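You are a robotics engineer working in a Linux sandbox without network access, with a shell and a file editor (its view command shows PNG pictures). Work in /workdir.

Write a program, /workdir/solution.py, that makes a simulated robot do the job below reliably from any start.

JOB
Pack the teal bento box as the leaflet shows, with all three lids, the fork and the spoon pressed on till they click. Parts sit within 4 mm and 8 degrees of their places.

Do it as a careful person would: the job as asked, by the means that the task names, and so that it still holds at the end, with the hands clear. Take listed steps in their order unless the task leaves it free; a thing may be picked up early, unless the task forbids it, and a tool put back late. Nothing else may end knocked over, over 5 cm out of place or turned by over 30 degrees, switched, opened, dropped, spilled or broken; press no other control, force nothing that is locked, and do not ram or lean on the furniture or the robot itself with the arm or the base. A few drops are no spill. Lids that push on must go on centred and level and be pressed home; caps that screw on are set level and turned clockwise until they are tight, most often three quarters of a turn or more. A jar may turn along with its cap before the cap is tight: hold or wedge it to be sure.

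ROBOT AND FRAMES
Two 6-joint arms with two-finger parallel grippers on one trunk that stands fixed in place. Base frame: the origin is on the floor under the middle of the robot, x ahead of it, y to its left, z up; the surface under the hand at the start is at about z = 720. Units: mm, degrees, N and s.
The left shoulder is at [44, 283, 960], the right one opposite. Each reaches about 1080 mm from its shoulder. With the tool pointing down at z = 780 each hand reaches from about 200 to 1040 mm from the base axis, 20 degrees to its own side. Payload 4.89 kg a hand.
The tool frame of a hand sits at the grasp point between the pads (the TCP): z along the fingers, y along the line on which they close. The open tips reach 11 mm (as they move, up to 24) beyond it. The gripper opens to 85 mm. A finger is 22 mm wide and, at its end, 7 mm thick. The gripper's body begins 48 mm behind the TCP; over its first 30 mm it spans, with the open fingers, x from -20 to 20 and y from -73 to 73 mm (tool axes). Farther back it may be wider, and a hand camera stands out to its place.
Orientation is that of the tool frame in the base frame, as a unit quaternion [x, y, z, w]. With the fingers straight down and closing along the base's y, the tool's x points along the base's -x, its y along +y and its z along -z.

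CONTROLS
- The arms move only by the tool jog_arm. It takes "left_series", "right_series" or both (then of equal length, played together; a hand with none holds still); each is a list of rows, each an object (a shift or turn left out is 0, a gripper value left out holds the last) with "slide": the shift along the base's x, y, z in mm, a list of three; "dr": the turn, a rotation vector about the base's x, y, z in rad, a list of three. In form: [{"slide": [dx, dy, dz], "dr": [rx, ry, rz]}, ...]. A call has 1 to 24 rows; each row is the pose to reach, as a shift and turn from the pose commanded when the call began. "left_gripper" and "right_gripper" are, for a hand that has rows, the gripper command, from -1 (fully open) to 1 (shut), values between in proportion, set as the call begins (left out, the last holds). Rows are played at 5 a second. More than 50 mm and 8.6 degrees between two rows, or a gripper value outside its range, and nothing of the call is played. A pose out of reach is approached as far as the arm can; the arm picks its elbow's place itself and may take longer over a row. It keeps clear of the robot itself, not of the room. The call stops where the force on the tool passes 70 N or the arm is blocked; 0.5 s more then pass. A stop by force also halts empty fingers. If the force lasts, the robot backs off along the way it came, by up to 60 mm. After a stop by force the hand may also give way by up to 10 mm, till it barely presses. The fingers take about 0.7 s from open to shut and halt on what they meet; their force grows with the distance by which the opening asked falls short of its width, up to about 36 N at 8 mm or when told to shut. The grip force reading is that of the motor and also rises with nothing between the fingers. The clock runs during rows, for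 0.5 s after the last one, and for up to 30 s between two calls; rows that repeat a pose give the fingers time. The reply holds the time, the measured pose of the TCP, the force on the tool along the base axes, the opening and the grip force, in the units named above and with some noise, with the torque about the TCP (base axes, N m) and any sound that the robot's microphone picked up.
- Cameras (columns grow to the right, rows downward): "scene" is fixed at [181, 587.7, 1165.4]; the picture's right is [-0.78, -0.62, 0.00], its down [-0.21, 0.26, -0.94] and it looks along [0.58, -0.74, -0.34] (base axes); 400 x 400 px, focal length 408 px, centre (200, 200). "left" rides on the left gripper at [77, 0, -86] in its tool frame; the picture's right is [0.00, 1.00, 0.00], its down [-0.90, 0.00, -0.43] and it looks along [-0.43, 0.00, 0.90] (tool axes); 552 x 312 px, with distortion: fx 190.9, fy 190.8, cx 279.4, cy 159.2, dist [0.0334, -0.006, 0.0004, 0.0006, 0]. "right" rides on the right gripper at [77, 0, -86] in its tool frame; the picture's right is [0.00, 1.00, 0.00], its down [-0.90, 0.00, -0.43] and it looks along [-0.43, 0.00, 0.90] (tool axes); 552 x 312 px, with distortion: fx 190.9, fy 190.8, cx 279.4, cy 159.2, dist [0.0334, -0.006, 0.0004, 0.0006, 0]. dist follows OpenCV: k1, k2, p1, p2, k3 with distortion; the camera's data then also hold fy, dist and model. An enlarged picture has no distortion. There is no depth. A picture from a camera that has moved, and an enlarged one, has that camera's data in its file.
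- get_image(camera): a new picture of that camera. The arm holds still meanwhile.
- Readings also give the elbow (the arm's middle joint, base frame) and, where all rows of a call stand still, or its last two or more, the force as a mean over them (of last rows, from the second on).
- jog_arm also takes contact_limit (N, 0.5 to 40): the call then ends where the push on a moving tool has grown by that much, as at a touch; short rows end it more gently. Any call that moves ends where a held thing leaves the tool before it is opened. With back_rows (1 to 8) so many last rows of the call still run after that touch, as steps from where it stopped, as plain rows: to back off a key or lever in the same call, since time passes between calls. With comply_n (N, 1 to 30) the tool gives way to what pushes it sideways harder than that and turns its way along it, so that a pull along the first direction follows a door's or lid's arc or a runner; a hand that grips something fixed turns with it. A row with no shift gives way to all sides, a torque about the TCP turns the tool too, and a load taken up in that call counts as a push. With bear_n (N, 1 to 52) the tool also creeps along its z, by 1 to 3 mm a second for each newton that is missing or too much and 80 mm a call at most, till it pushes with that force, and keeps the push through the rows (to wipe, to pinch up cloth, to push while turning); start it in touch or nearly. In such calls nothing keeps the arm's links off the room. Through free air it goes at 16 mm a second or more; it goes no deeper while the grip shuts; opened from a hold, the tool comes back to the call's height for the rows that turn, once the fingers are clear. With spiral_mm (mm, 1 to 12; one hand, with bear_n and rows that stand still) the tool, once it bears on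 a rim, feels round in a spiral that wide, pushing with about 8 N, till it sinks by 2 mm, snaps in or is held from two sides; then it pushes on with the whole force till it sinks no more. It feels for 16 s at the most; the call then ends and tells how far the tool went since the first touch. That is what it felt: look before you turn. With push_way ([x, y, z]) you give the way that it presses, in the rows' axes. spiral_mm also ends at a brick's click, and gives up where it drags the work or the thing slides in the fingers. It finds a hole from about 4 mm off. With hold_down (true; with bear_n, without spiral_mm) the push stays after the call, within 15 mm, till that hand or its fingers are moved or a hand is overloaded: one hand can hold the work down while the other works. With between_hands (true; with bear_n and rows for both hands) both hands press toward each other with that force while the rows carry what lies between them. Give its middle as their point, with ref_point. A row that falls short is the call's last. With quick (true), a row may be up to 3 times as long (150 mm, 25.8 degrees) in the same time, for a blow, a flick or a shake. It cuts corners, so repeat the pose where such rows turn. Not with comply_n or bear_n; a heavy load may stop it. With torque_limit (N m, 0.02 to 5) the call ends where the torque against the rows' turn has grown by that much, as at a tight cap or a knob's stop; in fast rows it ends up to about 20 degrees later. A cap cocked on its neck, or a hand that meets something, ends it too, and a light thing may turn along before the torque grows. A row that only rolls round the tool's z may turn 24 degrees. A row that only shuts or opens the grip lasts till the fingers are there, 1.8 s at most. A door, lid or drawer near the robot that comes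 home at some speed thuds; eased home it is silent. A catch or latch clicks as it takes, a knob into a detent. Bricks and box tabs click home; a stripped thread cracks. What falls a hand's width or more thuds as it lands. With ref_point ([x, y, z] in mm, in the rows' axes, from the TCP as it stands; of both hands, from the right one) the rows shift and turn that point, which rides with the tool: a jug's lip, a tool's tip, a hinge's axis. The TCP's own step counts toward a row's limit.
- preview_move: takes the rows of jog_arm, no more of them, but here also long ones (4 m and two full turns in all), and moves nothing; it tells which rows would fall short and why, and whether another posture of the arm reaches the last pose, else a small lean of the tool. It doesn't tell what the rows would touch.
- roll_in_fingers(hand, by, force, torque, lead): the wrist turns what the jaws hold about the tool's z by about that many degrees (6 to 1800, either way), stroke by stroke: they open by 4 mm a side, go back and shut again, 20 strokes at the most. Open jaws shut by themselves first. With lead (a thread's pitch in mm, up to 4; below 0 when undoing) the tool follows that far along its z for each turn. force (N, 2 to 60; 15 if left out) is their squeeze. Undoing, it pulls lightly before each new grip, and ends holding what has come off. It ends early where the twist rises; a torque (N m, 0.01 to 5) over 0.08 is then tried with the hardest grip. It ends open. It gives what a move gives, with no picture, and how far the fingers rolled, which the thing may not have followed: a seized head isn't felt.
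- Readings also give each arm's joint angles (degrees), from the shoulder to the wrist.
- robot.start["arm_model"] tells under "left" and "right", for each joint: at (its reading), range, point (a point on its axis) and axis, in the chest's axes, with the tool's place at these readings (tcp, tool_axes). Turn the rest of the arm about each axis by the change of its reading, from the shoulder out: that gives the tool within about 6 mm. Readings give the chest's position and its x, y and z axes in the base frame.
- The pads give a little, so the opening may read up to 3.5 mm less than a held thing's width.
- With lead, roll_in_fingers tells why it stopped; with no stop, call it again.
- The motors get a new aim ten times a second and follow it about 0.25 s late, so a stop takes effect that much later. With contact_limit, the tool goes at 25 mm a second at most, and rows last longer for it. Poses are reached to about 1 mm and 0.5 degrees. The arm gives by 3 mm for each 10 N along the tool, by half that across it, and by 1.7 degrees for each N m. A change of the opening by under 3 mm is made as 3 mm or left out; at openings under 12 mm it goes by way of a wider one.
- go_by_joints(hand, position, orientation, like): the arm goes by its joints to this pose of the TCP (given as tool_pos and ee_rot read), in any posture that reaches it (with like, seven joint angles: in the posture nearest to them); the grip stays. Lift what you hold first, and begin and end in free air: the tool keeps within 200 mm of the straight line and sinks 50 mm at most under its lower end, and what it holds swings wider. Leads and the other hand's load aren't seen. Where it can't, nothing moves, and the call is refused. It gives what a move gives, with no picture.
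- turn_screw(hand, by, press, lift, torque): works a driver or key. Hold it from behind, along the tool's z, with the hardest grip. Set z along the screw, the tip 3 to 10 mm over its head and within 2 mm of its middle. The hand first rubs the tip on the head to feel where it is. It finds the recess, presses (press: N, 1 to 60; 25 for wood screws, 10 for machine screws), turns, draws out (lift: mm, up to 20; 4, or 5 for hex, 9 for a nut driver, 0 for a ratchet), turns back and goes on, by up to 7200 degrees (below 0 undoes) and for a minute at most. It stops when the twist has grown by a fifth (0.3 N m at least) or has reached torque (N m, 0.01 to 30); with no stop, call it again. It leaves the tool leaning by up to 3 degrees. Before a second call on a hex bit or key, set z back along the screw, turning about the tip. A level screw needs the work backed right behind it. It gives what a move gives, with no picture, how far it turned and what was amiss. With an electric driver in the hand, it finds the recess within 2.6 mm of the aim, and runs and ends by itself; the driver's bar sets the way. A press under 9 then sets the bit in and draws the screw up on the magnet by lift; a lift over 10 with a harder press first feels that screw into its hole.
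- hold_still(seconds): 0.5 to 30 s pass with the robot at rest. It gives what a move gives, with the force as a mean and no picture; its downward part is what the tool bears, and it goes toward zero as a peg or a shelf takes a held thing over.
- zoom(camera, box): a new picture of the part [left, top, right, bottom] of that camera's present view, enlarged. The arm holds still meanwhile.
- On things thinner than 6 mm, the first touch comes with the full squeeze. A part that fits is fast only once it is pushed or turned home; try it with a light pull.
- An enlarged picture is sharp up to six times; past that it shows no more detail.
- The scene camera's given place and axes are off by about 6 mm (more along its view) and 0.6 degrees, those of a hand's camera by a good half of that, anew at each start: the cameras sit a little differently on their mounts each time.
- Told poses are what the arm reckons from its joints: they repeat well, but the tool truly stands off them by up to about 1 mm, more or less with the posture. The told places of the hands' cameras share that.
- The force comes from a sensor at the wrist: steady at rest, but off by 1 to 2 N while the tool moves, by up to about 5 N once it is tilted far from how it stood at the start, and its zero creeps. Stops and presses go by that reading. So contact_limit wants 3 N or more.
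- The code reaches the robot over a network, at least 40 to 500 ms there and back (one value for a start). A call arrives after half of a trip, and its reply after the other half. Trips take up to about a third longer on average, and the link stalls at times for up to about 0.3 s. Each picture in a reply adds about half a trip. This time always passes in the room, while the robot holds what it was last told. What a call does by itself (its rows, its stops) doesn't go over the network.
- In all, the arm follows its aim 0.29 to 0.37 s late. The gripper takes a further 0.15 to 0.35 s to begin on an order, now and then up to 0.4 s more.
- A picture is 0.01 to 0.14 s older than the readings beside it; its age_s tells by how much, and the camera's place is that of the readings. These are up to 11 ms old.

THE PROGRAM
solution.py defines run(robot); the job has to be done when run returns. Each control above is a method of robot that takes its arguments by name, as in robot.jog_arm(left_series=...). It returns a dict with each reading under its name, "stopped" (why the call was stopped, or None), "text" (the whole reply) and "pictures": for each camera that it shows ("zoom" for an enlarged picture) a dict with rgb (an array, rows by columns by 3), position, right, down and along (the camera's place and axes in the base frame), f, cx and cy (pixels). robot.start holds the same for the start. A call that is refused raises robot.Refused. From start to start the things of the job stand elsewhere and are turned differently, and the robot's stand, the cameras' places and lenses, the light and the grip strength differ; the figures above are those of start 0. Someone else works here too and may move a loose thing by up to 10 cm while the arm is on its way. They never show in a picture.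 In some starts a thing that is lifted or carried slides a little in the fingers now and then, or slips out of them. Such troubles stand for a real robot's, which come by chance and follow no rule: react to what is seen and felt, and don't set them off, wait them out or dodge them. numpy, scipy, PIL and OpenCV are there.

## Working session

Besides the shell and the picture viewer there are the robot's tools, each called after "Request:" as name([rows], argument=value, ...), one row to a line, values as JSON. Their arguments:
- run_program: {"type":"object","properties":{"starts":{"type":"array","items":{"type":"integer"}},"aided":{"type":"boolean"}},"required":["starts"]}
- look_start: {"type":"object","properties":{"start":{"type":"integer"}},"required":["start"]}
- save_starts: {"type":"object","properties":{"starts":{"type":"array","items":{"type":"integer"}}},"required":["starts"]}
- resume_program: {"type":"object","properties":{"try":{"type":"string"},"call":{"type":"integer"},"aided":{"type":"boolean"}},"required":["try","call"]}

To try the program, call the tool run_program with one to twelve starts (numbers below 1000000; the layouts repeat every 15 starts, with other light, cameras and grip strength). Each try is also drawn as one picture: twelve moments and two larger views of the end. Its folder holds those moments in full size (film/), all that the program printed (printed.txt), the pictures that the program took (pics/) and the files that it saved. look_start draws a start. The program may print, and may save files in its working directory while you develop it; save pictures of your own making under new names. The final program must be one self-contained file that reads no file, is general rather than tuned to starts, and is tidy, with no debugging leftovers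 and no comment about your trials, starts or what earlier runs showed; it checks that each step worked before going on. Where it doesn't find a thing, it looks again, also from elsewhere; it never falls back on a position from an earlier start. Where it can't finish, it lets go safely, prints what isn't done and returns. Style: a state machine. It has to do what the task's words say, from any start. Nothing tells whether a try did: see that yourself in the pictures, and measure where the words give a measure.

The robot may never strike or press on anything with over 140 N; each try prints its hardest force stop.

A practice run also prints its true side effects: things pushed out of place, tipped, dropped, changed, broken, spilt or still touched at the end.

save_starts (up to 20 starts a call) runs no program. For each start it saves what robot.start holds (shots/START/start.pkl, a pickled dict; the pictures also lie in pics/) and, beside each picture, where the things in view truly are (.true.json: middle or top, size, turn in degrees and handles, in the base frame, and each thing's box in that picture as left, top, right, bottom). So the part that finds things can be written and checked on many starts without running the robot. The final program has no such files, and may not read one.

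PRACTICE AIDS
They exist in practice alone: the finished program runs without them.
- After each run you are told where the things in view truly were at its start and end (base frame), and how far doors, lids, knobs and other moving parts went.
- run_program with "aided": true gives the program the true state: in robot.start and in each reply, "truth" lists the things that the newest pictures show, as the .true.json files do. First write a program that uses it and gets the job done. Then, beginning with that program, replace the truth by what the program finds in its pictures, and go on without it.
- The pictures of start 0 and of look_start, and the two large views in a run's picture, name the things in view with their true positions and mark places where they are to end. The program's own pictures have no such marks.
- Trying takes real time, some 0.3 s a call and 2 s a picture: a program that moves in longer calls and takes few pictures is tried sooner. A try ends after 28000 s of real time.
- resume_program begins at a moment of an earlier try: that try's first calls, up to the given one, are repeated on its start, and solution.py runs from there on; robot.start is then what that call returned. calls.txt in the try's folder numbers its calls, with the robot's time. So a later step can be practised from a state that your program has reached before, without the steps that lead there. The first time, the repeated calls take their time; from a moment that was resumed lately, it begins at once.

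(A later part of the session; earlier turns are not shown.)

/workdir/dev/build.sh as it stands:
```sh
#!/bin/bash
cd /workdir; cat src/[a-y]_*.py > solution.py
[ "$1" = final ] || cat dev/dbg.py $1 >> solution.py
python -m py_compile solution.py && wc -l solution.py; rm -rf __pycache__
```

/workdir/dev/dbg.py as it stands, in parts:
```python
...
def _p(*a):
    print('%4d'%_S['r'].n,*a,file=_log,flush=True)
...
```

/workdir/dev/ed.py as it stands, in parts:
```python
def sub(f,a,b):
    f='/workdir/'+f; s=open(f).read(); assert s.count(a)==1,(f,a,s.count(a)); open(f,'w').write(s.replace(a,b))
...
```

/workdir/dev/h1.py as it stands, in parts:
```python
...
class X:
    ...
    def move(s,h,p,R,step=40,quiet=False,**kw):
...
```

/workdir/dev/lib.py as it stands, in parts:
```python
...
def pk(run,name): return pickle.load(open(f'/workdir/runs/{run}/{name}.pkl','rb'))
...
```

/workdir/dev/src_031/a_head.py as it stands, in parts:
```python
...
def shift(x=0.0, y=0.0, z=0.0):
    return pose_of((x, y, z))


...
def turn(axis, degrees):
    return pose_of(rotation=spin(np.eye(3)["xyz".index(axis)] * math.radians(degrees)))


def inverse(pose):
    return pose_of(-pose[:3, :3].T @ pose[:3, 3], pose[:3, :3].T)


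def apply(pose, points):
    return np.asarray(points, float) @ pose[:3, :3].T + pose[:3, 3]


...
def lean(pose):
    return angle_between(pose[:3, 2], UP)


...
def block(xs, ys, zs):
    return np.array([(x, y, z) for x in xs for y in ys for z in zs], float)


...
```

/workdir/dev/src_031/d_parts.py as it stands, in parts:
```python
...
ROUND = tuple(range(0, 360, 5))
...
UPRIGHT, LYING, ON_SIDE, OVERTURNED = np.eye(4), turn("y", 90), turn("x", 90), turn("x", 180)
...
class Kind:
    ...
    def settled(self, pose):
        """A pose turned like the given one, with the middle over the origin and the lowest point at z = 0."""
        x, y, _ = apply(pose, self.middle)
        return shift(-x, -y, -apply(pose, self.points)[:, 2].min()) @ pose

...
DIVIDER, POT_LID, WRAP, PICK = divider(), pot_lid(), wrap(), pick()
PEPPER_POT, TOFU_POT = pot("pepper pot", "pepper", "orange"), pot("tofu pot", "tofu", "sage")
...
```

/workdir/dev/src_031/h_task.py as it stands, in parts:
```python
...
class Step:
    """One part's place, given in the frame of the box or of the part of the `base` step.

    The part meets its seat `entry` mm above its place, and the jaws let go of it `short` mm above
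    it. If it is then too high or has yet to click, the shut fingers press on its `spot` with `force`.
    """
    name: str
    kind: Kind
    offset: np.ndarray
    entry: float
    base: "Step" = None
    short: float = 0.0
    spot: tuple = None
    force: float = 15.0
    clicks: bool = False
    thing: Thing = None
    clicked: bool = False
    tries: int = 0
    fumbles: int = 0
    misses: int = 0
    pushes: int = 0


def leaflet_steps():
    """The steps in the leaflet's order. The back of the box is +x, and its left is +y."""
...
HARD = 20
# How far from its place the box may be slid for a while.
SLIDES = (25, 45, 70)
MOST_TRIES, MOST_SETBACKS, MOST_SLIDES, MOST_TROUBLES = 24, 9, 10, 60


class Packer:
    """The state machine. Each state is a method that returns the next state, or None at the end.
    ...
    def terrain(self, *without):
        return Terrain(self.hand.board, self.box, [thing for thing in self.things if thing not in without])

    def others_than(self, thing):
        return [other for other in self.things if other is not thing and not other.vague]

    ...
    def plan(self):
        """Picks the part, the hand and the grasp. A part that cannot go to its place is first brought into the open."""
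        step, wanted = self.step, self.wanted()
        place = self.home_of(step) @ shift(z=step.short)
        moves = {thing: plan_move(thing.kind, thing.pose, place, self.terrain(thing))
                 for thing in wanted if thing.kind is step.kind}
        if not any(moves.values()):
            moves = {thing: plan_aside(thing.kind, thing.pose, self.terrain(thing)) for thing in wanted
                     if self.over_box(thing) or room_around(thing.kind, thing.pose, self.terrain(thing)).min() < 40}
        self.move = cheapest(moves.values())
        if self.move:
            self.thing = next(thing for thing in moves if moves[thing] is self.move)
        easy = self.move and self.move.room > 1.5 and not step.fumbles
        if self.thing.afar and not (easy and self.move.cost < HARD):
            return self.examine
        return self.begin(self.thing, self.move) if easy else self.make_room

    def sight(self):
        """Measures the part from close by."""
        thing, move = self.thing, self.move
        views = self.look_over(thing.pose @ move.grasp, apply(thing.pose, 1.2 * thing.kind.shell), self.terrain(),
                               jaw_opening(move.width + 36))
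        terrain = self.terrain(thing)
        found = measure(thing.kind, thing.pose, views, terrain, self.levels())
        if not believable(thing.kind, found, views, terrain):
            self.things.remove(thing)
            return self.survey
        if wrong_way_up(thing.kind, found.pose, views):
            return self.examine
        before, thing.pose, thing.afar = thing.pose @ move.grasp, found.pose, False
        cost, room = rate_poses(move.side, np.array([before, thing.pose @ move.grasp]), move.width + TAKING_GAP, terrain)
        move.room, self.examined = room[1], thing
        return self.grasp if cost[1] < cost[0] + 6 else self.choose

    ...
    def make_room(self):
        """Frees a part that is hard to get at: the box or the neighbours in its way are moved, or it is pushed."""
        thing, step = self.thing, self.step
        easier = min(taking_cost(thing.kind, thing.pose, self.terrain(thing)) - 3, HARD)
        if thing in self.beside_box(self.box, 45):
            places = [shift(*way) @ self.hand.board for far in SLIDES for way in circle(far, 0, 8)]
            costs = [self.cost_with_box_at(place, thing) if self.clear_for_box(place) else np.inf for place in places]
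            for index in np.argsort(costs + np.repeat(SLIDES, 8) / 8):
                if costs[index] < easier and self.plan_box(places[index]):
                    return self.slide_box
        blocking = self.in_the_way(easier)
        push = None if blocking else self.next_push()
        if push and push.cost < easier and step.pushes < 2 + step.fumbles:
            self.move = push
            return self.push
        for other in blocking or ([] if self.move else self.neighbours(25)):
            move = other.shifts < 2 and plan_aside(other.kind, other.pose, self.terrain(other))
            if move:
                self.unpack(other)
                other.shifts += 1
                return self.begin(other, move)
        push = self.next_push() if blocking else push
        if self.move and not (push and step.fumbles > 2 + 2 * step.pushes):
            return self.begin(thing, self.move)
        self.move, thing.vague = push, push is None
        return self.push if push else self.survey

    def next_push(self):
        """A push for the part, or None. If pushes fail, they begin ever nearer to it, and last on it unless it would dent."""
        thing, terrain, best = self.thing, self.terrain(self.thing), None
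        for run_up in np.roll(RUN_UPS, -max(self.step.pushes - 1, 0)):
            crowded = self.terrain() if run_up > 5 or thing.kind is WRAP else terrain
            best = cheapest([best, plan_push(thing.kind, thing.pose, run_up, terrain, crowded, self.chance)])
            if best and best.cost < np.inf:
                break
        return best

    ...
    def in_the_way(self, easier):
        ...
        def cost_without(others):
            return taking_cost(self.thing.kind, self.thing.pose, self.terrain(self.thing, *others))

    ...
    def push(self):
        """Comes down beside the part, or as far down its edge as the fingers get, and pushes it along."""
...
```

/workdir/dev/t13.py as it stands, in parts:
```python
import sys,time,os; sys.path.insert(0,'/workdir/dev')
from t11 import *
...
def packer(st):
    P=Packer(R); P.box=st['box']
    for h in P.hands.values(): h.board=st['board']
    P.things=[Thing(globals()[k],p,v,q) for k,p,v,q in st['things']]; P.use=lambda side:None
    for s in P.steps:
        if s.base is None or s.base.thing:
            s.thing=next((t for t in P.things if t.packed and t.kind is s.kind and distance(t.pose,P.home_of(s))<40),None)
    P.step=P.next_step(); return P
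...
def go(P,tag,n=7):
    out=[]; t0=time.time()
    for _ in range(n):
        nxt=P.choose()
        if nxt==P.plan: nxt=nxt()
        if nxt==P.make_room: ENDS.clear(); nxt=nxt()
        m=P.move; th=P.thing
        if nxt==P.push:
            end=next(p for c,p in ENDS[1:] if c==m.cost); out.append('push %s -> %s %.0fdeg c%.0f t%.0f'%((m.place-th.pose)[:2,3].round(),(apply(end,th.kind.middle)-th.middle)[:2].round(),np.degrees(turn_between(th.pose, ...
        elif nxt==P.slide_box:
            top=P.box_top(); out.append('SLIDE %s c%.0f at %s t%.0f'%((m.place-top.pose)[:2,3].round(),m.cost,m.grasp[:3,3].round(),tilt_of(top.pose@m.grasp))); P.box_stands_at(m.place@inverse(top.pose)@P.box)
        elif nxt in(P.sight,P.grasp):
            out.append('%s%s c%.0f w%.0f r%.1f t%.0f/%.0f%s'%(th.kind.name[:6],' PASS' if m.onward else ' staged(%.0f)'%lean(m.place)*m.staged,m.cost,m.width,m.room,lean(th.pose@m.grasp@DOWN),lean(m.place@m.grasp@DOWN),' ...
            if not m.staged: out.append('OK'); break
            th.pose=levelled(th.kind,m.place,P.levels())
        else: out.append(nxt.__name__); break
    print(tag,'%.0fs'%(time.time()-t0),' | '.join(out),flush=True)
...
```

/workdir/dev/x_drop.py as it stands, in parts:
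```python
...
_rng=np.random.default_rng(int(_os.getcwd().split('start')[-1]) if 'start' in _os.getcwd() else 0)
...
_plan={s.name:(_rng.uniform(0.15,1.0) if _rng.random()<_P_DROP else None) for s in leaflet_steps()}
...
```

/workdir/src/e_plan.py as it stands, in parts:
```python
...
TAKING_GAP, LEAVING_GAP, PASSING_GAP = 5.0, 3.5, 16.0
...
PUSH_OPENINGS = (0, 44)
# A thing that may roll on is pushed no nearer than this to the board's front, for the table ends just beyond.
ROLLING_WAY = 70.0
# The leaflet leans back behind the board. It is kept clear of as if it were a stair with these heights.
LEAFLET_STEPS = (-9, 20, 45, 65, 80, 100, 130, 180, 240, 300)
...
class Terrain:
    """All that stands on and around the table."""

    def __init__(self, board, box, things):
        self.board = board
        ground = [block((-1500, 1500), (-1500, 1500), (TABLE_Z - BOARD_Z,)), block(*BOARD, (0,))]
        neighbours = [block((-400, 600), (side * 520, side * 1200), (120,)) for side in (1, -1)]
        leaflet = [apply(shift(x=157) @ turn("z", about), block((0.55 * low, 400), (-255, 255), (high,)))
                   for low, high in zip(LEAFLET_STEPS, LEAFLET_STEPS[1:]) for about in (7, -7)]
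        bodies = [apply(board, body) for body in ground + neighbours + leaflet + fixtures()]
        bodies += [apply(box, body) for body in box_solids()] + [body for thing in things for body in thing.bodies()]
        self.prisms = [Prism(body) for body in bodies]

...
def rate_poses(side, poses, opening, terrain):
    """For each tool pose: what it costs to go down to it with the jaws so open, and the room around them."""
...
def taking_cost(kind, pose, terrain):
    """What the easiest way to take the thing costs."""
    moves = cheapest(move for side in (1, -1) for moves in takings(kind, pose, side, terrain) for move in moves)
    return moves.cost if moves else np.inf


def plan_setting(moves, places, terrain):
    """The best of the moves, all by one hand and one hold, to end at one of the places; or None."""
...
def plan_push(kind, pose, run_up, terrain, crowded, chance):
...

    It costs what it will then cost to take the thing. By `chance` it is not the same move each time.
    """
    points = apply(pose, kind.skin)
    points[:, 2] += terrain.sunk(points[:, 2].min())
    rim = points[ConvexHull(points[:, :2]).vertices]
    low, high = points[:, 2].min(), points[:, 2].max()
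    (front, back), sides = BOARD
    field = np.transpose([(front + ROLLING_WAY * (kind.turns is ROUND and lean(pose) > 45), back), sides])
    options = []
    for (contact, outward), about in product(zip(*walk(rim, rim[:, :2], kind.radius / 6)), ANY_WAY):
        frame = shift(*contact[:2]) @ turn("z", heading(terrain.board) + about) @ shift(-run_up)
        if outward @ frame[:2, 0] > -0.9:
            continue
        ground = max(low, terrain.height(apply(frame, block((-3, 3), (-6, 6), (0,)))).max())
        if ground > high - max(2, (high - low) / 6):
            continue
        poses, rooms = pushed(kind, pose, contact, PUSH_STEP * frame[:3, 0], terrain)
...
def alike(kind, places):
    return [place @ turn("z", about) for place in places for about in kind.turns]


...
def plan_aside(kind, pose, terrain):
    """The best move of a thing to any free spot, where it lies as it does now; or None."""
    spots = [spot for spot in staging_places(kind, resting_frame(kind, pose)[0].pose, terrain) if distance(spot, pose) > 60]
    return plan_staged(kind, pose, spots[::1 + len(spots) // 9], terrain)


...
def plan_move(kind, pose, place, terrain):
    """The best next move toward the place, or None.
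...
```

View /tmp/m.png

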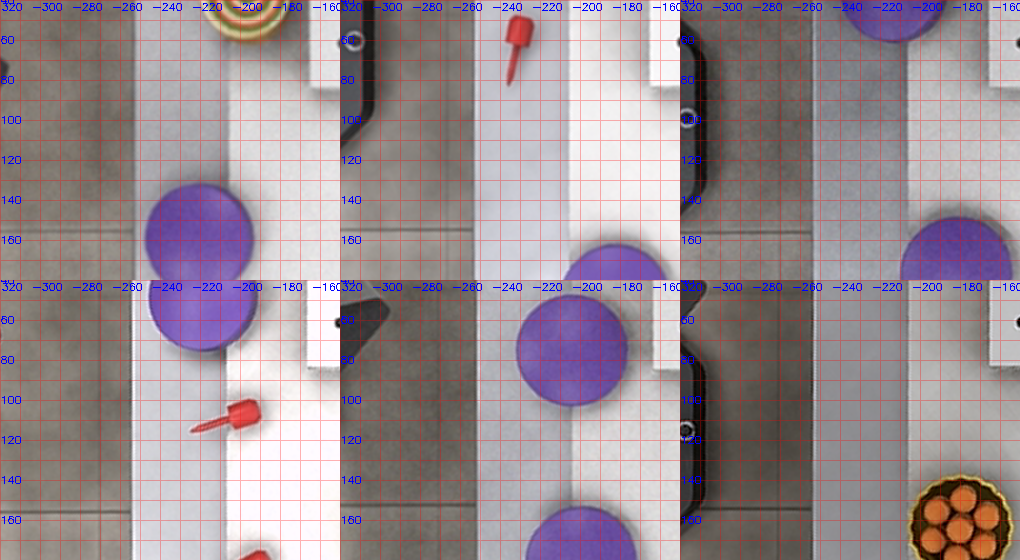

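```bash
cd /workdir; python - <<'E'
import sys; sys.path.insert(0,'/workdir/dev')
from ed import *
sub('src/e_plan.py','''    field = np.transpose([(front + ROLLING_WAY * (kind.turns is ROUND and lean(pose) > 45), back), sides])
''','''    if kind.turns is ROUND and lean(pose) > 45:
        front += CIRCLING_WAY if kind is PICK else ROLLING_WAY
    field = np.transpose([(front, back), sides])
''')
sub('src/e_plan.py','''# A thing that may roll on is pushed no nearer than this to the board's front, for the table ends just beyond.
ROLLING_WAY = 70.0
''','''# The table ends close before the board. What may roll on, straight or in a circle, is kept this much farther from there.
ROLLING_WAY, CIRCLING_WAY = 70.0, 9.0
''')
E
dev/build.sh; python dev/t13.py 032_start261:8; cat src/d_parts.py | sed -n 1,228p
```

```text
2538 solution.py
032_start261:8 pick e0.5 lean 90/88 m0.97 12s push [-24.   6.] -> [-10.   1.] 37deg c4 t8 | pick c13 w13 r8.7 t56/34 | OK


# ---------------------------------------------------------------------------------------------
# The box and its parts. Each rests on its own z = 0, with its long side along x.
# ---------------------------------------------------------------------------------------------

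TABLE_Z, BOARD_Z = 720.0, 729.0
BOARD = (-205, 125), (-420, 420)
FLOOR, RIM = 4.0, 48.0
SEAT_X, SEAT_Y, SLOT_Y = 37.0, 75.0, 37.0
BOX = Outline(("teal",), [block((-78.8, 78.8), (-113.8, 113.8), (0, RIM))])


def frame_walls(half_x, half_y, thickness, zs):
    return ([block((-half_x, half_x), (side * half_y, side * (half_y - thickness)), zs) for side in (1, -1)]
            + [block((side * half_x, side * (half_x - thickness)), (-half_y, half_y), zs) for side in (1, -1)])


def box_solids():
    ribs = [block((x * 68, x * 76), (y * 31, y * 43), (0, 40)) for x in (1, -1) for y in (1, -1)]
    seats = [circle(26, 7, 10) + (x, y, 0) for x in (SEAT_X, -SEAT_X) for y in (SEAT_Y, 0, -SEAT_Y)]
    return [block((-79, 79), (-114, 114), (0, FLOOR))] + frame_walls(79, 114, 3, (0, RIM)) + ribs + seats


def fixtures():
    """What stands fast on the board. The board's frame is that of the box as it is laid out."""
    rests = [block((-176, -84), (y - 5, y + 5), (0, 8)) for y in (-289, -225)]
    racks = [block((x - 9, x + 9), (352, 403), (0, 12)) for x in (-25, 65)]
    return [block((-165, -135), (-5, 85), (0, 23))] + rests + racks


ROUND = tuple(range(0, 360, 5))
ANY_WAY, ACROSS, LENGTHWISE = ROUND[::3], (0, 180), (90, 270)
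TILTS = (0, 8, -8, 16, -16, 24, -24, 32, -32, 40, -40, 48, -48, 56, -56)
UPRIGHT, LYING, ON_SIDE, OVERTURNED = np.eye(4), turn("y", 90), turn("x", 90), turn("x", 180)


@dataclass(frozen=True)
class Hold:
    """Where the jaws take a resting thing.

    They meet faces that lie `width` apart and end at height `top`, and reach down to height `low`.
    They stand at one of the `stations` along x and close along y, turned by one of the `turns` and
    then shifted by one of the `offsets`. They lean by one of the `tilts`, round a lying cylinder also
    sideways by the `rolls`. For a thin edge they `sink` further, until they feel the ground.
    A hold that is a makeshift has a `cost` of its own.
    """
    width: float
    low: float
    top: float
    stations: tuple = (0,)
    turns: tuple = ACROSS
    offsets: tuple = ((0, 0),)
    tilts: tuple = TILTS
    rolls: tuple = (0,)
    sink: float = 0.0
    cost: float = 0.0


@dataclass
class Rest:
    """A way for a thing to lie: its pose over the origin, and the holds that it then offers."""
    pose: np.ndarray
    holds: list


@dataclass(eq=False)
class Kind:
    """A sort of part. It looks the same after each of its `turns` about z, if `reversible` also overturned.

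    The first of its `rests` is how it is laid out; it then shows none of the `tints` that its colours
    take on in the box's shade. A soft one is squeezed by `give` mm only.
    """
    name: str
    outline: Outline
    rests: list
    turns: tuple = (0,)
    solids: list = None
    reversible: bool = False
    give: float = 0.0
    tints: tuple = ()

    def __post_init__(self):
        self.colours, self.solids = self.outline.colours, self.solids or self.outline.bodies
        self.outline.colours += self.tints
        self.points = np.vstack(self.solids)
        self.middle = (self.points.min(axis=0) + self.points.max(axis=0)) / 2
        self.radius = float(np.linalg.norm(self.points - self.middle, axis=1).max())
        self.rests = [Rest(self.settled(rest.pose), rest.holds) for rest in self.rests]
        self.shell = shell(*zip(self.points.min(axis=0), self.points.max(axis=0)), 15)
        self.skin = skin(self.solids, 160)
        body = self.outline.bodies[0]
        spots = body[np.linspace(0, len(body) - 1, 24).astype(int)]
        self.filling = np.vstack([share * spots + (1 - share) * body.mean(axis=0) for share in (0.2, 0.4, 0.6, 0.8)])

    def settled(self, pose):
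        """A pose turned like the given one, with the middle over the origin and the lowest point at z = 0."""
        x, y, _ = apply(pose, self.middle)
        return shift(-x, -y, -apply(pose, self.points)[:, 2].min()) @ pose

    def turned(self, pose, about):
        """The pose after a turn of the thing about its middle, in its own axes."""
        return pose @ shift(*self.middle) @ about @ shift(*-self.middle)


def spread_out(step, count):
    return (0, *(side * step * number for number in range(1, count + 1) for side in (1, -1)))


def divider():
    rests = [Rest(UPRIGHT, [Hold(3, 19, 36, spread_out(14, 3))]),
             Rest(ON_SIDE, [Hold(36, 2.6, 4, spread_out(14, 4), tilts=TILTS[:9], sink=7)])]
    outline = Outline(("lime",), [block((-75, 75), (-1.5, 1.5), (0, 36))])
    return Kind("divider", outline, rests, (0, 180), reversible=True, tints=("green",))


def pot(name, colour, *tints):
    outline = Outline((colour,), [turned_body((23.6, 21.3), (23.6, 28.3))], [circle(23.6, 28.3), circle(21, 28.3)],
                      [turned_body((21.3, 0), (21.3, 22))], [circle(21, 0)])
    by_rim = Hold(5, 23.3, 28.3, (0,), ANY_WAY, ((0, 21),), TILTS[:3], cost=40)
    rests = [Rest(UPRIGHT, [Hold(47, 16, 28, turns=ANY_WAY), by_rim]),
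             Rest(LYING, [Hold(47, 13, 34, (10,)), Hold(28.3, 22, 46, turns=LENGTHWISE)]),
             Rest(OVERTURNED, [Hold(42.6, 12, 28, turns=ANY_WAY)])]
    return Kind(name, outline, rests, ROUND, [turned_body((21, 0), (23.5, 21), (23.5, 28.3))], tints=tints)


def pot_lid():
    outline = Outline(("purple",), [turned_body((26.7, 0), (26.8, 9.5))], [circle(26.8, 9.5)],
                      under=[circle(26.7, 0), circle(24.4, 0)])
    across, by_rim = Hold(53.6, 1.5, 9.5, turns=ANY_WAY), Hold(5, 3.5, 9.5, (0,), ANY_WAY, ((0, 24.5),), TILTS[:3])
    rests = [Rest(UPRIGHT, [across]), Rest(LYING, [Hold(53.6, 17, 37), Hold(9.5, 36, 53, turns=LENGTHWISE)]),
             Rest(OVERTURNED, [across, by_rim])]
    return Kind("pot lid", outline, rests, ROUND)


def cup(name, *colours):
    body, food = turned_body((20.3, 0), (24, 25.4)), turned_body((19, 25), (17, 36))
    rests = [Rest(UPRIGHT, [Hold(47.5, 13, 25, turns=ANY_WAY)]),
             Rest(LYING, [Hold(47.5, 13, 34, (3,)), Hold(36, 20, 42, turns=LENGTHWISE)]),
             Rest(OVERTURNED, [Hold(47, 6, 20, turns=ANY_WAY)])]
    return Kind(name, Outline(colours, [body], vague=[food]), rests, ROUND, [body, food], give=5)


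def wrap():
    rests = [Rest(UPRIGHT, [Hold(42, 10, 25, turns=ANY_WAY)]),
             Rest(LYING, [Hold(42, 11, 32, (2, 5)), Hold(25.5, 18, 41, turns=LENGTHWISE)]),
             Rest(OVERTURNED, [Hold(42, 10, 25, turns=ANY_WAY)])]
    return Kind("wrap", Outline(("warm",), [turned_body((20.8, 0), (20.9, 25.5))]), rests, ROUND, give=3)


def pick():
    head, stem = turned_body((6.35, 21.3), (6.35, 32.4), (4.4, 35)), turned_body((0.65, 0), (1.75, 5.6), (1.75, 22))
    askew = tuple((along, 0) for along in spread_out(3.3, 2))
    lying = [Hold(12.7, 1.2, 9, (11.5, 7.5, 3.5)), Hold(12.7, 3.8, 8, (11.5, 7.5), rolls=(0, 8, -8), sink=2),
             Hold(35, 1.2, 9, turns=LENGTHWISE), Hold(35, 3.8, 9, (0,), LENGTHWISE, askew, TILTS[:5], sink=3),
             Hold(3.5, 3.8, 8, (-10.5, -13), sink=4)]
    rests = [Rest(LYING, lying), Rest(UPRIGHT, [Hold(12.7, 23, 33, turns=ANY_WAY)]),
             Rest(OVERTURNED, [Hold(12.7, 3, 13, turns=ANY_WAY), Hold(3.5, 17, 28, (0,), ANY_WAY, askew, TILTS[:11])])]
    return Kind("pick", Outline(("red",), [head, stem]), rests, ROUND)


def big_lid():
    plate = block((-117.8, 117.8), (-82.8, 82.8), (0, 10.8))
    tray = [wall + (0, -TRAY_Y, 0) for wall in frame_walls(64.3, 27.4, 2.7, (11, 16.6))]
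    clips = [block((x - 4, x + 4), (y - 10.5, y + 10.5), (11, 25)) for x in (-18, 46) for y in (FORK_Y, SPOON_Y)]
    outline = Outline(("lime",), [plate], [rectangle((-61.7, 61.7), (-TRAY_Y - 24.7, -TRAY_Y + 24.7), 16.6)])
    return Kind("big lid", outline, [Rest(UPRIGHT, [Hold(12, 15, 34, spread_out(15, 2))])],
                solids=[plate, block((-45, 45), (-6, 6), (11, 35))] + tray + clips)


def ice_pack():
    outline = Outline(("blue",), [rounded_block((-60, 60), (-22.9, 22.9), (0, 17.8), 3.2)])
    rests = [Rest(UPRIGHT, [Hold(46, 7.5, 16, spread_out(15, 2))]), Rest(ON_SIDE, [Hold(18, 24, 44, spread_out(15, 3))])]
    return Kind("ice pack", outline, rests, (0, 180), reversible=True)


def cutlery(name, colour, head):
    handle = rounded_block((-25.5, 63), (-6.45, 6.45), (0, 9.2), 3)
    off_ground = Hold(13, 1.2, 8, (13, 5, 22, -8, 34, -19, 46, 57))
    rests = [Rest(UPRIGHT, [Hold(13, -1.5, 8, (13, 5, 22)), off_ground]),
             Rest(OVERTURNED, [Hold(13, 1.2, 8, (13, -7, 34, -19, 46, 57))])]
    axis = head[:, 1].max()
    rests += [Rest(turn("x", about), [Hold(9.2, axis + low, axis + 5, (13, -7, 34, -19, 46, 57)) for low in (-3, 0.5)]) for about in (90, -90)]
    return Kind(name, Outline((colour,), [handle, head]), rests)


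def open_box():
    walls = [Hold(3, 41.5, RIM, (-77.5, 77.5), LENGTHWISE), Hold(3, 41.5, RIM, offsets=((0, 112.5), (0, -112.5)))]
    return Kind("box", BOX, [Rest(UPRIGHT, walls)])


TRAY_Y, FORK_Y, SPOON_Y = 49.1, 32.0, 64.0
OPEN_BOX, BIG_LID, ICE_PACK = open_box(), big_lid(), ice_pack()
DIVIDER, POT_LID, WRAP, PICK = divider(), pot_lid(), wrap(), pick()
PEPPER_POT, TOFU_POT = pot("pepper pot", "pepper", "orange"), pot("tofu pot", "tofu", "sage")
CARROT_CUP, BROCCOLI_CUP = cup("carrot cup", "yellow", "orange"), cup("broccoli cup", "green")
FORK = cutlery("fork", "orange", np.array([(x, side * y, z) for x, y in ((-25.5, 6.5), (-35, 10.6), (-62.6, 10.6))
                                           for side in (1, -1) for z in (4, 6.3)]))
SPOON = cutlery("spoon", "pink", np.vstack([circle(1, 9) * (19, 13.1, 1), circle(1, 2) * (10, 7, 1)]) - (44.4, 0, 0))


@dataclass(eq=False)
class Thing:
    """One part, where it was last seen: from `afar` or from close by. Of a `vague` one only the spot is known.

    `shifts` counts how often it was moved out of another's way.
    """
    kind: Kind
    pose: np.ndarray
    vague: bool = False
    packed: bool = False
    afar: bool = False
    shifts: int = 0

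    @property
    def middle(self):
        return apply(self.pose, self.kind.middle)

    def bodies(self):
        return [apply(self.pose, solid) for solid in self.kind.solids]


def resting_frame(kind, pose):
    """The rest that is nearest to the thing's pose, and the frame, level or not, in which it rests so."""
    downhill = math.degrees(math.atan2(-pose[2, 1], -pose[2, 0]))
    options = [(rest, pose @ turn("z", about) @ inverse(rest.pose))
               for rest in kind.rests for about in ((downhill,) if kind.turns is ROUND else kind.turns)]
    return max(options, key=lambda option: option[1][2, 2])
```

```bash
cd /workdir; cat src/f_hand.py; grep -n "Terrain(" src/*.py | cut -c1-170
```

```text
# ---------------------------------------------------------------------------------------------
# A hand with its camera
# ---------------------------------------------------------------------------------------------

class Blocked(Exception):
    """A move did not end where it should."""


class Hand:
    """One arm: its readings, its moves and its pictures.

    `held` is the part between its fingers, with its pose in the tool frame. `board` is the board's
    frame as this arm's joints tell it.
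    """

    def __init__(self, robot, name):
        self.robot, self.name = robot, name
        self.side = 1 if name == "left" else -1
        self.lens = robot.start["pictures"][name]
        self.view_size = np.array(np.shape(self.lens["rgb"])[1::-1])
        self.mount, self.white, self.board, self.held = np.zeros(7), None, None, None
        self.heard_click = False
        self.read(robot.start)

    def read(self, reply):
        rotation = Rotation.from_quat(reply[self.name + "_ee_rot"]).as_matrix()
        self.pose = pose_of(reply[self.name + "_tool_pos"], rotation)
        self.width = float(np.clip(reply[self.name + "_grip_width"], 0, FULLY_OPEN + 1))
        self.force = np.array(reply[self.name + "_contact_force"])
        self.squeeze = reply[self.name + "_grasp_force"]

    def listen(self, reply):
        self.heard_click |= any(word in sound for sound in re.findall("heard:.*", reply["text"]) for word in ("snap", "click"))

    @property
    def load(self):
        """Points around what the hand carries, in the tool frame."""
        return apply(self.held.pose, self.held.kind.shell) if self.held else np.zeros((0, 3))

    def play(self, poses, opening=None, **options):
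        """Moves through the poses; returns why the move was stopped, or None."""
        if opening is not None:
            options[self.name + "_gripper"] = float(np.clip(1 - 2 * opening / FULLY_OPEN, -1, 1))
        poses = [row for start, end in zip([self.pose] + poses, poses) for row in rows_between(start, end, math.ceil(
            max(distance(start, end) / 48, np.linalg.norm(turn_between(start, end)) / 0.146, 1)))]
        for first in range(0, len(poses), 24):
            rows = [{"slide": (pose[:3, 3] - self.pose[:3, 3]).tolist(), "dr": turn_between(self.pose, pose).tolist()}
                    for pose in poses[first:first + 24]]
            reply = self.robot.jog_arm(**{self.name + "_series": rows}, **options)
            self.read(reply)
            self.listen(reply)
            if reply["stopped"]:
                return reply["stopped"]
        return None

    def grip(self, opening):
        if self.play([self.pose] * 4, opening):
            self.play([self.pose] * 4, opening)

    def grips(self, kind, width, slack=0.0):
        """Whether the jaws bear on a thing of that kind and width."""
        return self.squeeze > 0.5 and max(width - kind.give - 7.5, 1.2) < self.width < width + min(width / 2, 3) + slack

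    def take(self, thing, move, slack=0.0):
        """Shuts the jaws on the thing, and tells whether they have it. A soft one is pinched as lightly as will do.

        One that cannot turn square to the pads may keep them apart by some `slack`.
        """
        kind = thing.kind
        for tighter in (0, 1.2, 2.4) if kind.give else (10,):
            self.grip(move.width - kind.give - tighter)
            if self.grips(kind, move.width, slack):
                self.held = Thing(kind, inverse(self.pose) @ thing.pose)
                self.held.pose[1, 3] = inverse(move.grasp)[1, 3]
                return True
            self.grip(jaw_opening(move.width + TAKING_GAP))
        return False

    def let_go(self, opening):
        self.held = None
        self.grip(opening)

    def slide(self, goal, step=25.0, **options):
        """Moves in a straight line and settles there."""
        return self.play(straight_path(self.side, self.pose, goal, step) + [goal], **options)

    def within_reach(self, pose, spare=4.0):
        """The pose, drawn level toward the shoulder as far as it takes to reach it."""
        inward = shift(*(2 * unit((SHOULDER * (1, self.side, 1) - pose[:3, 3]) * (1, 1, 0))))
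        for _ in range(200):
            if spare_reach(self.side, pose) >= spare:
                break
            pose = inward @ pose
        return pose

    def path_through(self, corners, step=40.0):
        return [row for start, end in zip(corners, corners[1:]) for row in straight_path(self.side, start, end, step)]

    def level_for(self, corners, terrain, opening):
        """The height of the TCP at which the hand and its load clear all along the way, seen or not."""
        rows = np.array(corners[:1] + self.path_through(corners, 20.0))
        rows[:, 2, 3] = 0
        carried = np.insert(np.vstack([apply(row, self.load) for row in rows]), 3, 0, axis=1)
        balls = np.vstack([robot_balls(self.side, rows, opening).reshape(-1, 4), carried])
        return max(terrain.lift_for(balls, 12.0), BOARD_Z + 36 - np.min(balls[:, 2] - balls[:, 3])) + 12.0

    def above(self, pose, terrain, opening):
        """The pose, raised clear of all around it."""
        level = self.level_for([pose], terrain, opening)
        return self.within_reach(shift(z=max(level - pose[2, 3], 25)) @ pose)

    def travel(self, goal, terrain, opening=None):
        """Goes up, across and down to the goal."""
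        routes = []
        for back in (0, 70, 140):
            detour = [shift(x=-back) @ self.pose, shift(x=-back) @ goal] if back else []
            corners = [self.pose] + detour + [goal]
            level = self.level_for(corners, terrain, max(self.width, opening or 0))
            routes.append((max(level, self.pose[2, 3], goal[2, 3]) + back / 10, level, corners))
        _, level, corners = min(routes, key=lambda route: route[0])
        high = [self.within_reach(shift(z=max(level - corner[2, 3], 0)) @ corner) for corner in corners]
        rows = []
        for leg in ([self.pose, high[0]], high, [high[-1], goal]):
            if distance(leg[0], leg[-1]) > 2 or leg is high:
                rows += [self.within_reach(row, 1.0) for row in self.path_through(leg) + [leg[-1]]]
        stopped = self.play(rows + [goal], opening)
        if stopped or distance(self.pose, goal) > 5:
            raise Blocked(stopped or "the hand fell short of its goal")

    def feel_to(self, goal, *stops):
        """Goes by the stops to the goal, unless it touches something; returns how far short of the goal it ended."""
        self.play(self.path_through([self.pose, *stops, goal], 5.0) + [goal], contact_limit=6)
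        return distance(self.pose, goal)

    def come_down(self, tool, terrain, opening, sink=0.0):
        """Goes over and down to the tool pose, the last stretch square to the jaws; tells whether it got there.

        It goes on by `sink` unless it touches the ground.
        """
        near = shift(*(25 * unit(UP - tool[2, 1] * tool[:3, 1]))) @ tool
        self.travel(self.above(shift(*(near - tool)[:2, 3]) @ tool, terrain, opening), terrain, opening)
        return self.feel_to(shift(z=-sink) @ tool, near) < 3 + sink

    def push_down(self, goal, force, firm=True):
        """Pushes slowly to the goal, if firm on against it, with that force; returns how far above it it ended."""
        beyond = shift(z=(-0.6 * force - 3) * firm) @ goal
        step = max(0.8, distance(self.pose, beyond) / 22.5)
        self.play(straight_path(self.side, self.pose, beyond, step)[:24], contact_limit=force)
        return self.pose[2, 3] - goal[2, 3]

    def rise(self, height):
        stopped = self.slide(self.within_reach(shift(z=height) @ self.pose), 20.0)
        if stopped:
            raise Blocked(stopped)

    def peer(self, eye, target, terrain, roll=None, opening=FULLY_OPEN):
        """Brings the camera to look at the target from the eye, or from as near it as the arm gets."""
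        roll = roll_of(self.side, self.pose) if roll is None else roll
        inward = 20 * unit((SHOULDER * (1, self.side, 1) - eye) * (1, 1, 0))
        options = []
        for steps in range(16):
            place = eye + steps * inward
            camera = frame_along(place, target - place + (1e-3, 0, 0))
            poses = np.array([camera @ turn("z", about) @ inverse(CAMERA) for about in range(0, 360, 10)])
            rolls, tilts = roll_of(self.side, poses), tilt_of(poses)
            able = (spare_reach(self.side, poses) > 25) & (np.abs(rolls) < ROLL_LIMIT) & (tilts < 60)
            able &= terrain.room(robot_balls(self.side, poses, FULLY_OPEN) - (0, 0, 20, 0)).min(axis=1) >= AMPLE_ROOM
            costs = steps + np.abs(rolls - roll) / 30 + (tilts / 45) ** 2
            options += list(zip(costs[able], poses[able]))
        if not options:
            raise Blocked("there is no way to look at that spot")
        self.travel(min(options, key=lambda option: option[0])[1], terrain, opening)

    def picture(self, left, top, right, bottom):
        """An enlarged picture of that part of the camera's view, with the fingers marked as hiding it."""
        reply = self.robot.zoom(camera=self.name, box=[int(left), int(top), int(right), int(bottom)])
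        picture = reply["pictures"]["zoom"]
        self.listen(reply)
        if self.white is None:
            self.white = white_of(picture["rgb"])
        view = View(picture, self.pose[:3, 3], self.mount, self.white)
        view.width, self.pose = self.width, view.tool
        for body in finger_bodies(self.width):
            view.hide(apply(view.tool, body), 1.5)
        return view

    def pixels_of(self, points, pose):
        """Where the points lie in the camera's whole view when the tool is at the pose."""
        local = apply(inverse(pose @ CAMERA @ nudged(np.eye(4), self.mount)), points)
        return local[:, :2] / np.maximum(local[:, 2:], 30) * self.lens["f"] + (self.lens["cx"], self.lens["cy"])

    def drawn_back(self, pose, points):
        """The pose, raised and shifted toward the camera's side until the view takes in all the points."""
        for _ in range(6):
            pixels = self.pixels_of(points, pose)
            if np.all((pixels > 0) & (pixels < self.view_size)):
                break
            pose = self.within_reach(shift(*(8 * pose[:2, 0]), 10) @ pose)
        return pose

    def look_at(self, points):
        """A picture that shows the points as large as it can."""
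        pixels = self.pixels_of(points, self.pose)
        low, high = np.clip([pixels.min(axis=0), pixels.max(axis=0)], 0, self.view_size)
        half = np.clip(np.max((high - low + 8) / self.view_size), 0.2, 0.8) * self.view_size / 2
        middle = np.clip((low + high) / 2, half, self.view_size - half)
        return self.picture(*(middle - half), *(middle + half))
src/g_find.py:319:        self.terrain = Terrain(board, box, things)
src/h_task.py:102:        return Terrain(self.hand.board, self.box, [thing for thing in self.things if thing not in without])
src/h_task.py:283:        found = search_pose(thing.kind, thing.middle, views, Terrain(self.hand.board, self.box, others), self.levels(), hints)
src/h_task.py:596:        return taking_cost(thing.kind, thing.pose, Terrain(self.hand.board, place, others))
src/h_task.py:606:        terrain = Terrain(self.hand.board, shift(z=-RIM) @ self.box, [thing for thing in self.things if thing is not top])
```

```bash
cd /workdir; python - <<'E'
import sys; sys.path.insert(0,'/workdir/dev')
from ed import *
sub('src/e_plan.py','''    """All that stands on and around the table."""

    def __init__(self, board, box, things):
''','''    """All that stands on and around the table. The wide berth that the leaflet is given shrinks by `leeway`."""

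    def __init__(self, board, box, things, leeway=0.0):
''')
sub('src/e_plan.py','''        leaflet = [apply(shift(x=157) @ turn("z", about), block((0.55 * low, 400), (-255, 255), (high,)))
''','''        leaflet = [apply(shift(x=157 + leeway) @ turn("z", about), block((0.55 * low, 400), (leeway - 255, 255 - leeway), (high,)))
''')
sub('src/h_task.py','''    pushes: int = 0

''','''    pushes: int = 0
    leeway: float = 0.0

''')
sub('src/h_task.py','''    def others_than(self, thing):
''','''    def elbow_room(self, *without):
        """The terrain for planning where the hand is to feel its way. At need that is closer to the leaflet."""
        return Terrain(self.hand.board, self.box, [thing for thing in self.things if thing not in without], self.step.leeway)

    def others_than(self, thing):
''')
sub('src/h_task.py','''plan_move(thing.kind, thing.pose, place, self.terrain(thing))''','''plan_move(thing.kind, thing.pose, place, self.elbow_room(thing))''')
sub('src/h_task.py','''plan_aside(thing.kind, thing.pose, self.terrain(thing)) for thing in wanted''','''plan_aside(thing.kind, thing.pose, self.elbow_room(thing)) for thing in wanted''')
sub('src/h_task.py','''        cost, room = rate_poses(move.side, np.array([before, thing.pose @ move.grasp]), move.width + TAKING_GAP, terrain)
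''','''        tools = np.array([before, thing.pose @ move.grasp])
        cost, room = rate_poses(move.side, tools, move.width + TAKING_GAP, self.elbow_room(thing))
''')
sub('src/h_task.py','''min(taking_cost(thing.kind, thing.pose, self.terrain(thing)) - 3, HARD)''','''min(taking_cost(thing.kind, thing.pose, self.elbow_room(thing)) - 3, HARD)''')
sub('src/h_task.py','''        self.move, thing.vague = push, push is None
''','''        if push is None or push.cost == np.inf:
            step.leeway = min(step.leeway + LEEWAY, 3 * LEEWAY)
        self.move, thing.vague = push, push is None
''')
sub('src/h_task.py','''thing, terrain, best = self.thing, self.terrain(self.thing), None''','''thing, terrain, best = self.thing, self.elbow_room(self.thing), None''')
sub('src/h_task.py','''crowded = self.terrain() if run_up''','''crowded = self.elbow_room() if run_up''')
sub('src/h_task.py','''self.thing.pose, self.terrain(self.thing, *others))''','''self.thing.pose, self.elbow_room(self.thing, *others))''')
sub('src/h_task.py','''Terrain(self.hand.board, place, others))''','''Terrain(self.hand.board, place, others, self.step.leeway if self.step else 0.0))''')
sub('src/h_task.py','''SLIDES = (25, 45, 70)
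''','''SLIDES = (25, 45, 70)
# How much nearer to the leaflet the hand may go each time that no way to a part is found.
LEEWAY = 15.0
''')
sub('dev/t13.py','''        else: out.append(nxt.__name__); break''','''        elif nxt==P.survey and P.thing: out.append('stuck->%.0f'%P.step.leeway); P.thing.vague=False
        else: out.append(nxt.__name__); break''')
E
dev/build.sh; grep -E "examined|search#" runs/027_start209/log.txt | tail -8 | cut -c1-140; python dev/t13.py 032_start239:9 032_start239:2
```

```text
2548 solution.py
 642      search#7 [206, 207, 208, 209] m 0.98 fit#607
 642   examined pick judge [945.7  34.9 726.5] lean 90 TRUE red food pick [945.0, 33.0, 726.0] 88 180.0
 672      search#8 [218, 219, 220, 221] m 0.96 fit#656
 672   examined pick judge [945.7  34.7 726.5] lean 90 TRUE red food pick [945.0, 33.0, 726.0] 88 180.0
 701      search#9 [230, 231, 232, 233] m 0.98 fit#705
 701   examined pick judge [945.7  34.7 726.5] lean 90 TRUE red food pick [945.0, 33.0, 726.0] 88 180.0
 732      search#10 [242, 243, 244, 245] m 0.95 fit#816
 732   examined pick judge [945.6  34.7 726.5] lean 90 TRUE red food pick [945.0, 33.0, 726.0] 88 180.0
032_start239:9 tofu pot e0.9 lean 0/0 m0.98 6s stuck->15 | tofu p c10 w47 r8.2 t24/24 | OK
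032_start239:2 tofu pot e0.8 lean 0/0 m0.98 5s push [-61.  16.] -> [-61.  16.] 0deg c2 t39 | tofu p c7 w47 r14.0 t8/8 | OK
```

```bash
cd /workdir; timeout 500 python dev/t13.py 027_start209:9; cat > /tmp/t.py <<'E'
import sys; sys.path.insert(0,'/workdir/dev')
from t13 import *
for run in ('032_start239','032_start260'):
  S=[s for s in pk(run,'states')]
  st=next(s for s in S if sum(q for k,p,v,q in s['things'])==2)
  for x,y in ((152,200),(152,100),(175,262)):
    P=packer(st); P.inspected=True
    t=next(t for t in P.things if t.kind is PEPPER_POT); t.pose=st['board']@shift(x,y,-9); t.afar=False
    for o in P.things: o.afar=False
    P.things=[o for o in P.things if o is t or np.linalg.norm(o.middle-t.middle)>60]
    go(P,'%s %d %d'%(run,x,y),5)
E
timeout 560 python /tmp/t.py
```

```text
027_start209:9 pick e1.9 lean 90/88 m0.98 17s stuck->15 | pick staged(90) c27 w35 r4.0 t16/1 | pick c12 w13 r14.0 t56/34 | OK
032_start239 152 200 8s stuck->15 | stuck->30 | pepper c48 w5 r9.6 t8/8 | OK
032_start239 152 100 5s stuck->15 | pepper c50 w5 r7.0 t8/8 | OK
032_start239 175 262 5s stuck->15 | pepper c13 w47 r4.5 t24/24 | OK
032_start260 152 200 8s stuck->15 | stuck->30 | push [ 0. 32.] -> [ 0. 28.] 0deg c7 t33 | pepper staged(0) c15 w47 r11.3 t32/32 | pepper c6 w47 r14.0 t8/8 | OK
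032_start260 152 100 11s stuck->15 | stuck->30 | stuck->45 | pepper staged(0) c22 w47 r4.7 t48/48 | pepper c6 w47 r14.0 t8/8 | OK
032_start260 175 262 13s stuck->15 | stuck->30 | push [-31.  55.] -> [-18.  55.] -34deg c4 t39 | pepper staged(0) c12 w47 r14.0 t32/32 | pepper c6 w47 r14.0 t8/8 | OK
```

```bash
cd /workdir; cat dev/x_drop.py > dev/x_leaf.py; cat >> dev/x_leaf.py <<'E'
# ---- parts set down behind the board (development only) ----
_start=int(_os.getcwd().split('start')[-1]) if 'start' in _os.getcwd() else 0
_mis=set()
if _start>=300:
    _plan.clear(); _mis={'pepper pot',"tofu pot's lid",'front wrap',"back wrap's pick"}
_carry2=Packer.carry
def _lcarry(self):
    if self.step.name in _mis and self.thing.kind is self.step.kind:
        _mis.discard(self.step.name); h=self.hand; kind=self.thing.kind
        ter=Terrain(h.board,self.box,[t for t in self.things if t is not self.thing],40)
        as_held=[replace(self.move,cost=0,grasp=inverse(h.held.pose),staged=True,onward=None)]
        base=kind.settled(LYING if kind is PICK else UPRIGHT)
        for _ in range(12):
            x=(145 if kind is PICK else 129+kind.points[:,0].max())+_rng.uniform(0,5); y=_rng.uniform(-200,280)
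            spots=[h.board@shift(x,y,-9)@turn('z',a)@base for a in ((70,90,110,250,270,290) if kind is PICK else (0,))]
            m=plan_setting(as_held,alike(kind,spots),ter)
            if m: _p('  INJECT behind',kind.name,x,y,m.cost); self.move=m; break
    return _carry2(self)
_lcarry.__name__='carry'; Packer.carry=_lcarry
_S['stop']=lambda self,name: self.troubles>=25 or (self.step is not None and self.step.tries>=20) or self.robot.n>1300
E
dev/build.sh dev/x_leaf.py; cp -r src dev/src_033
```

```text
2592 solution.py
```

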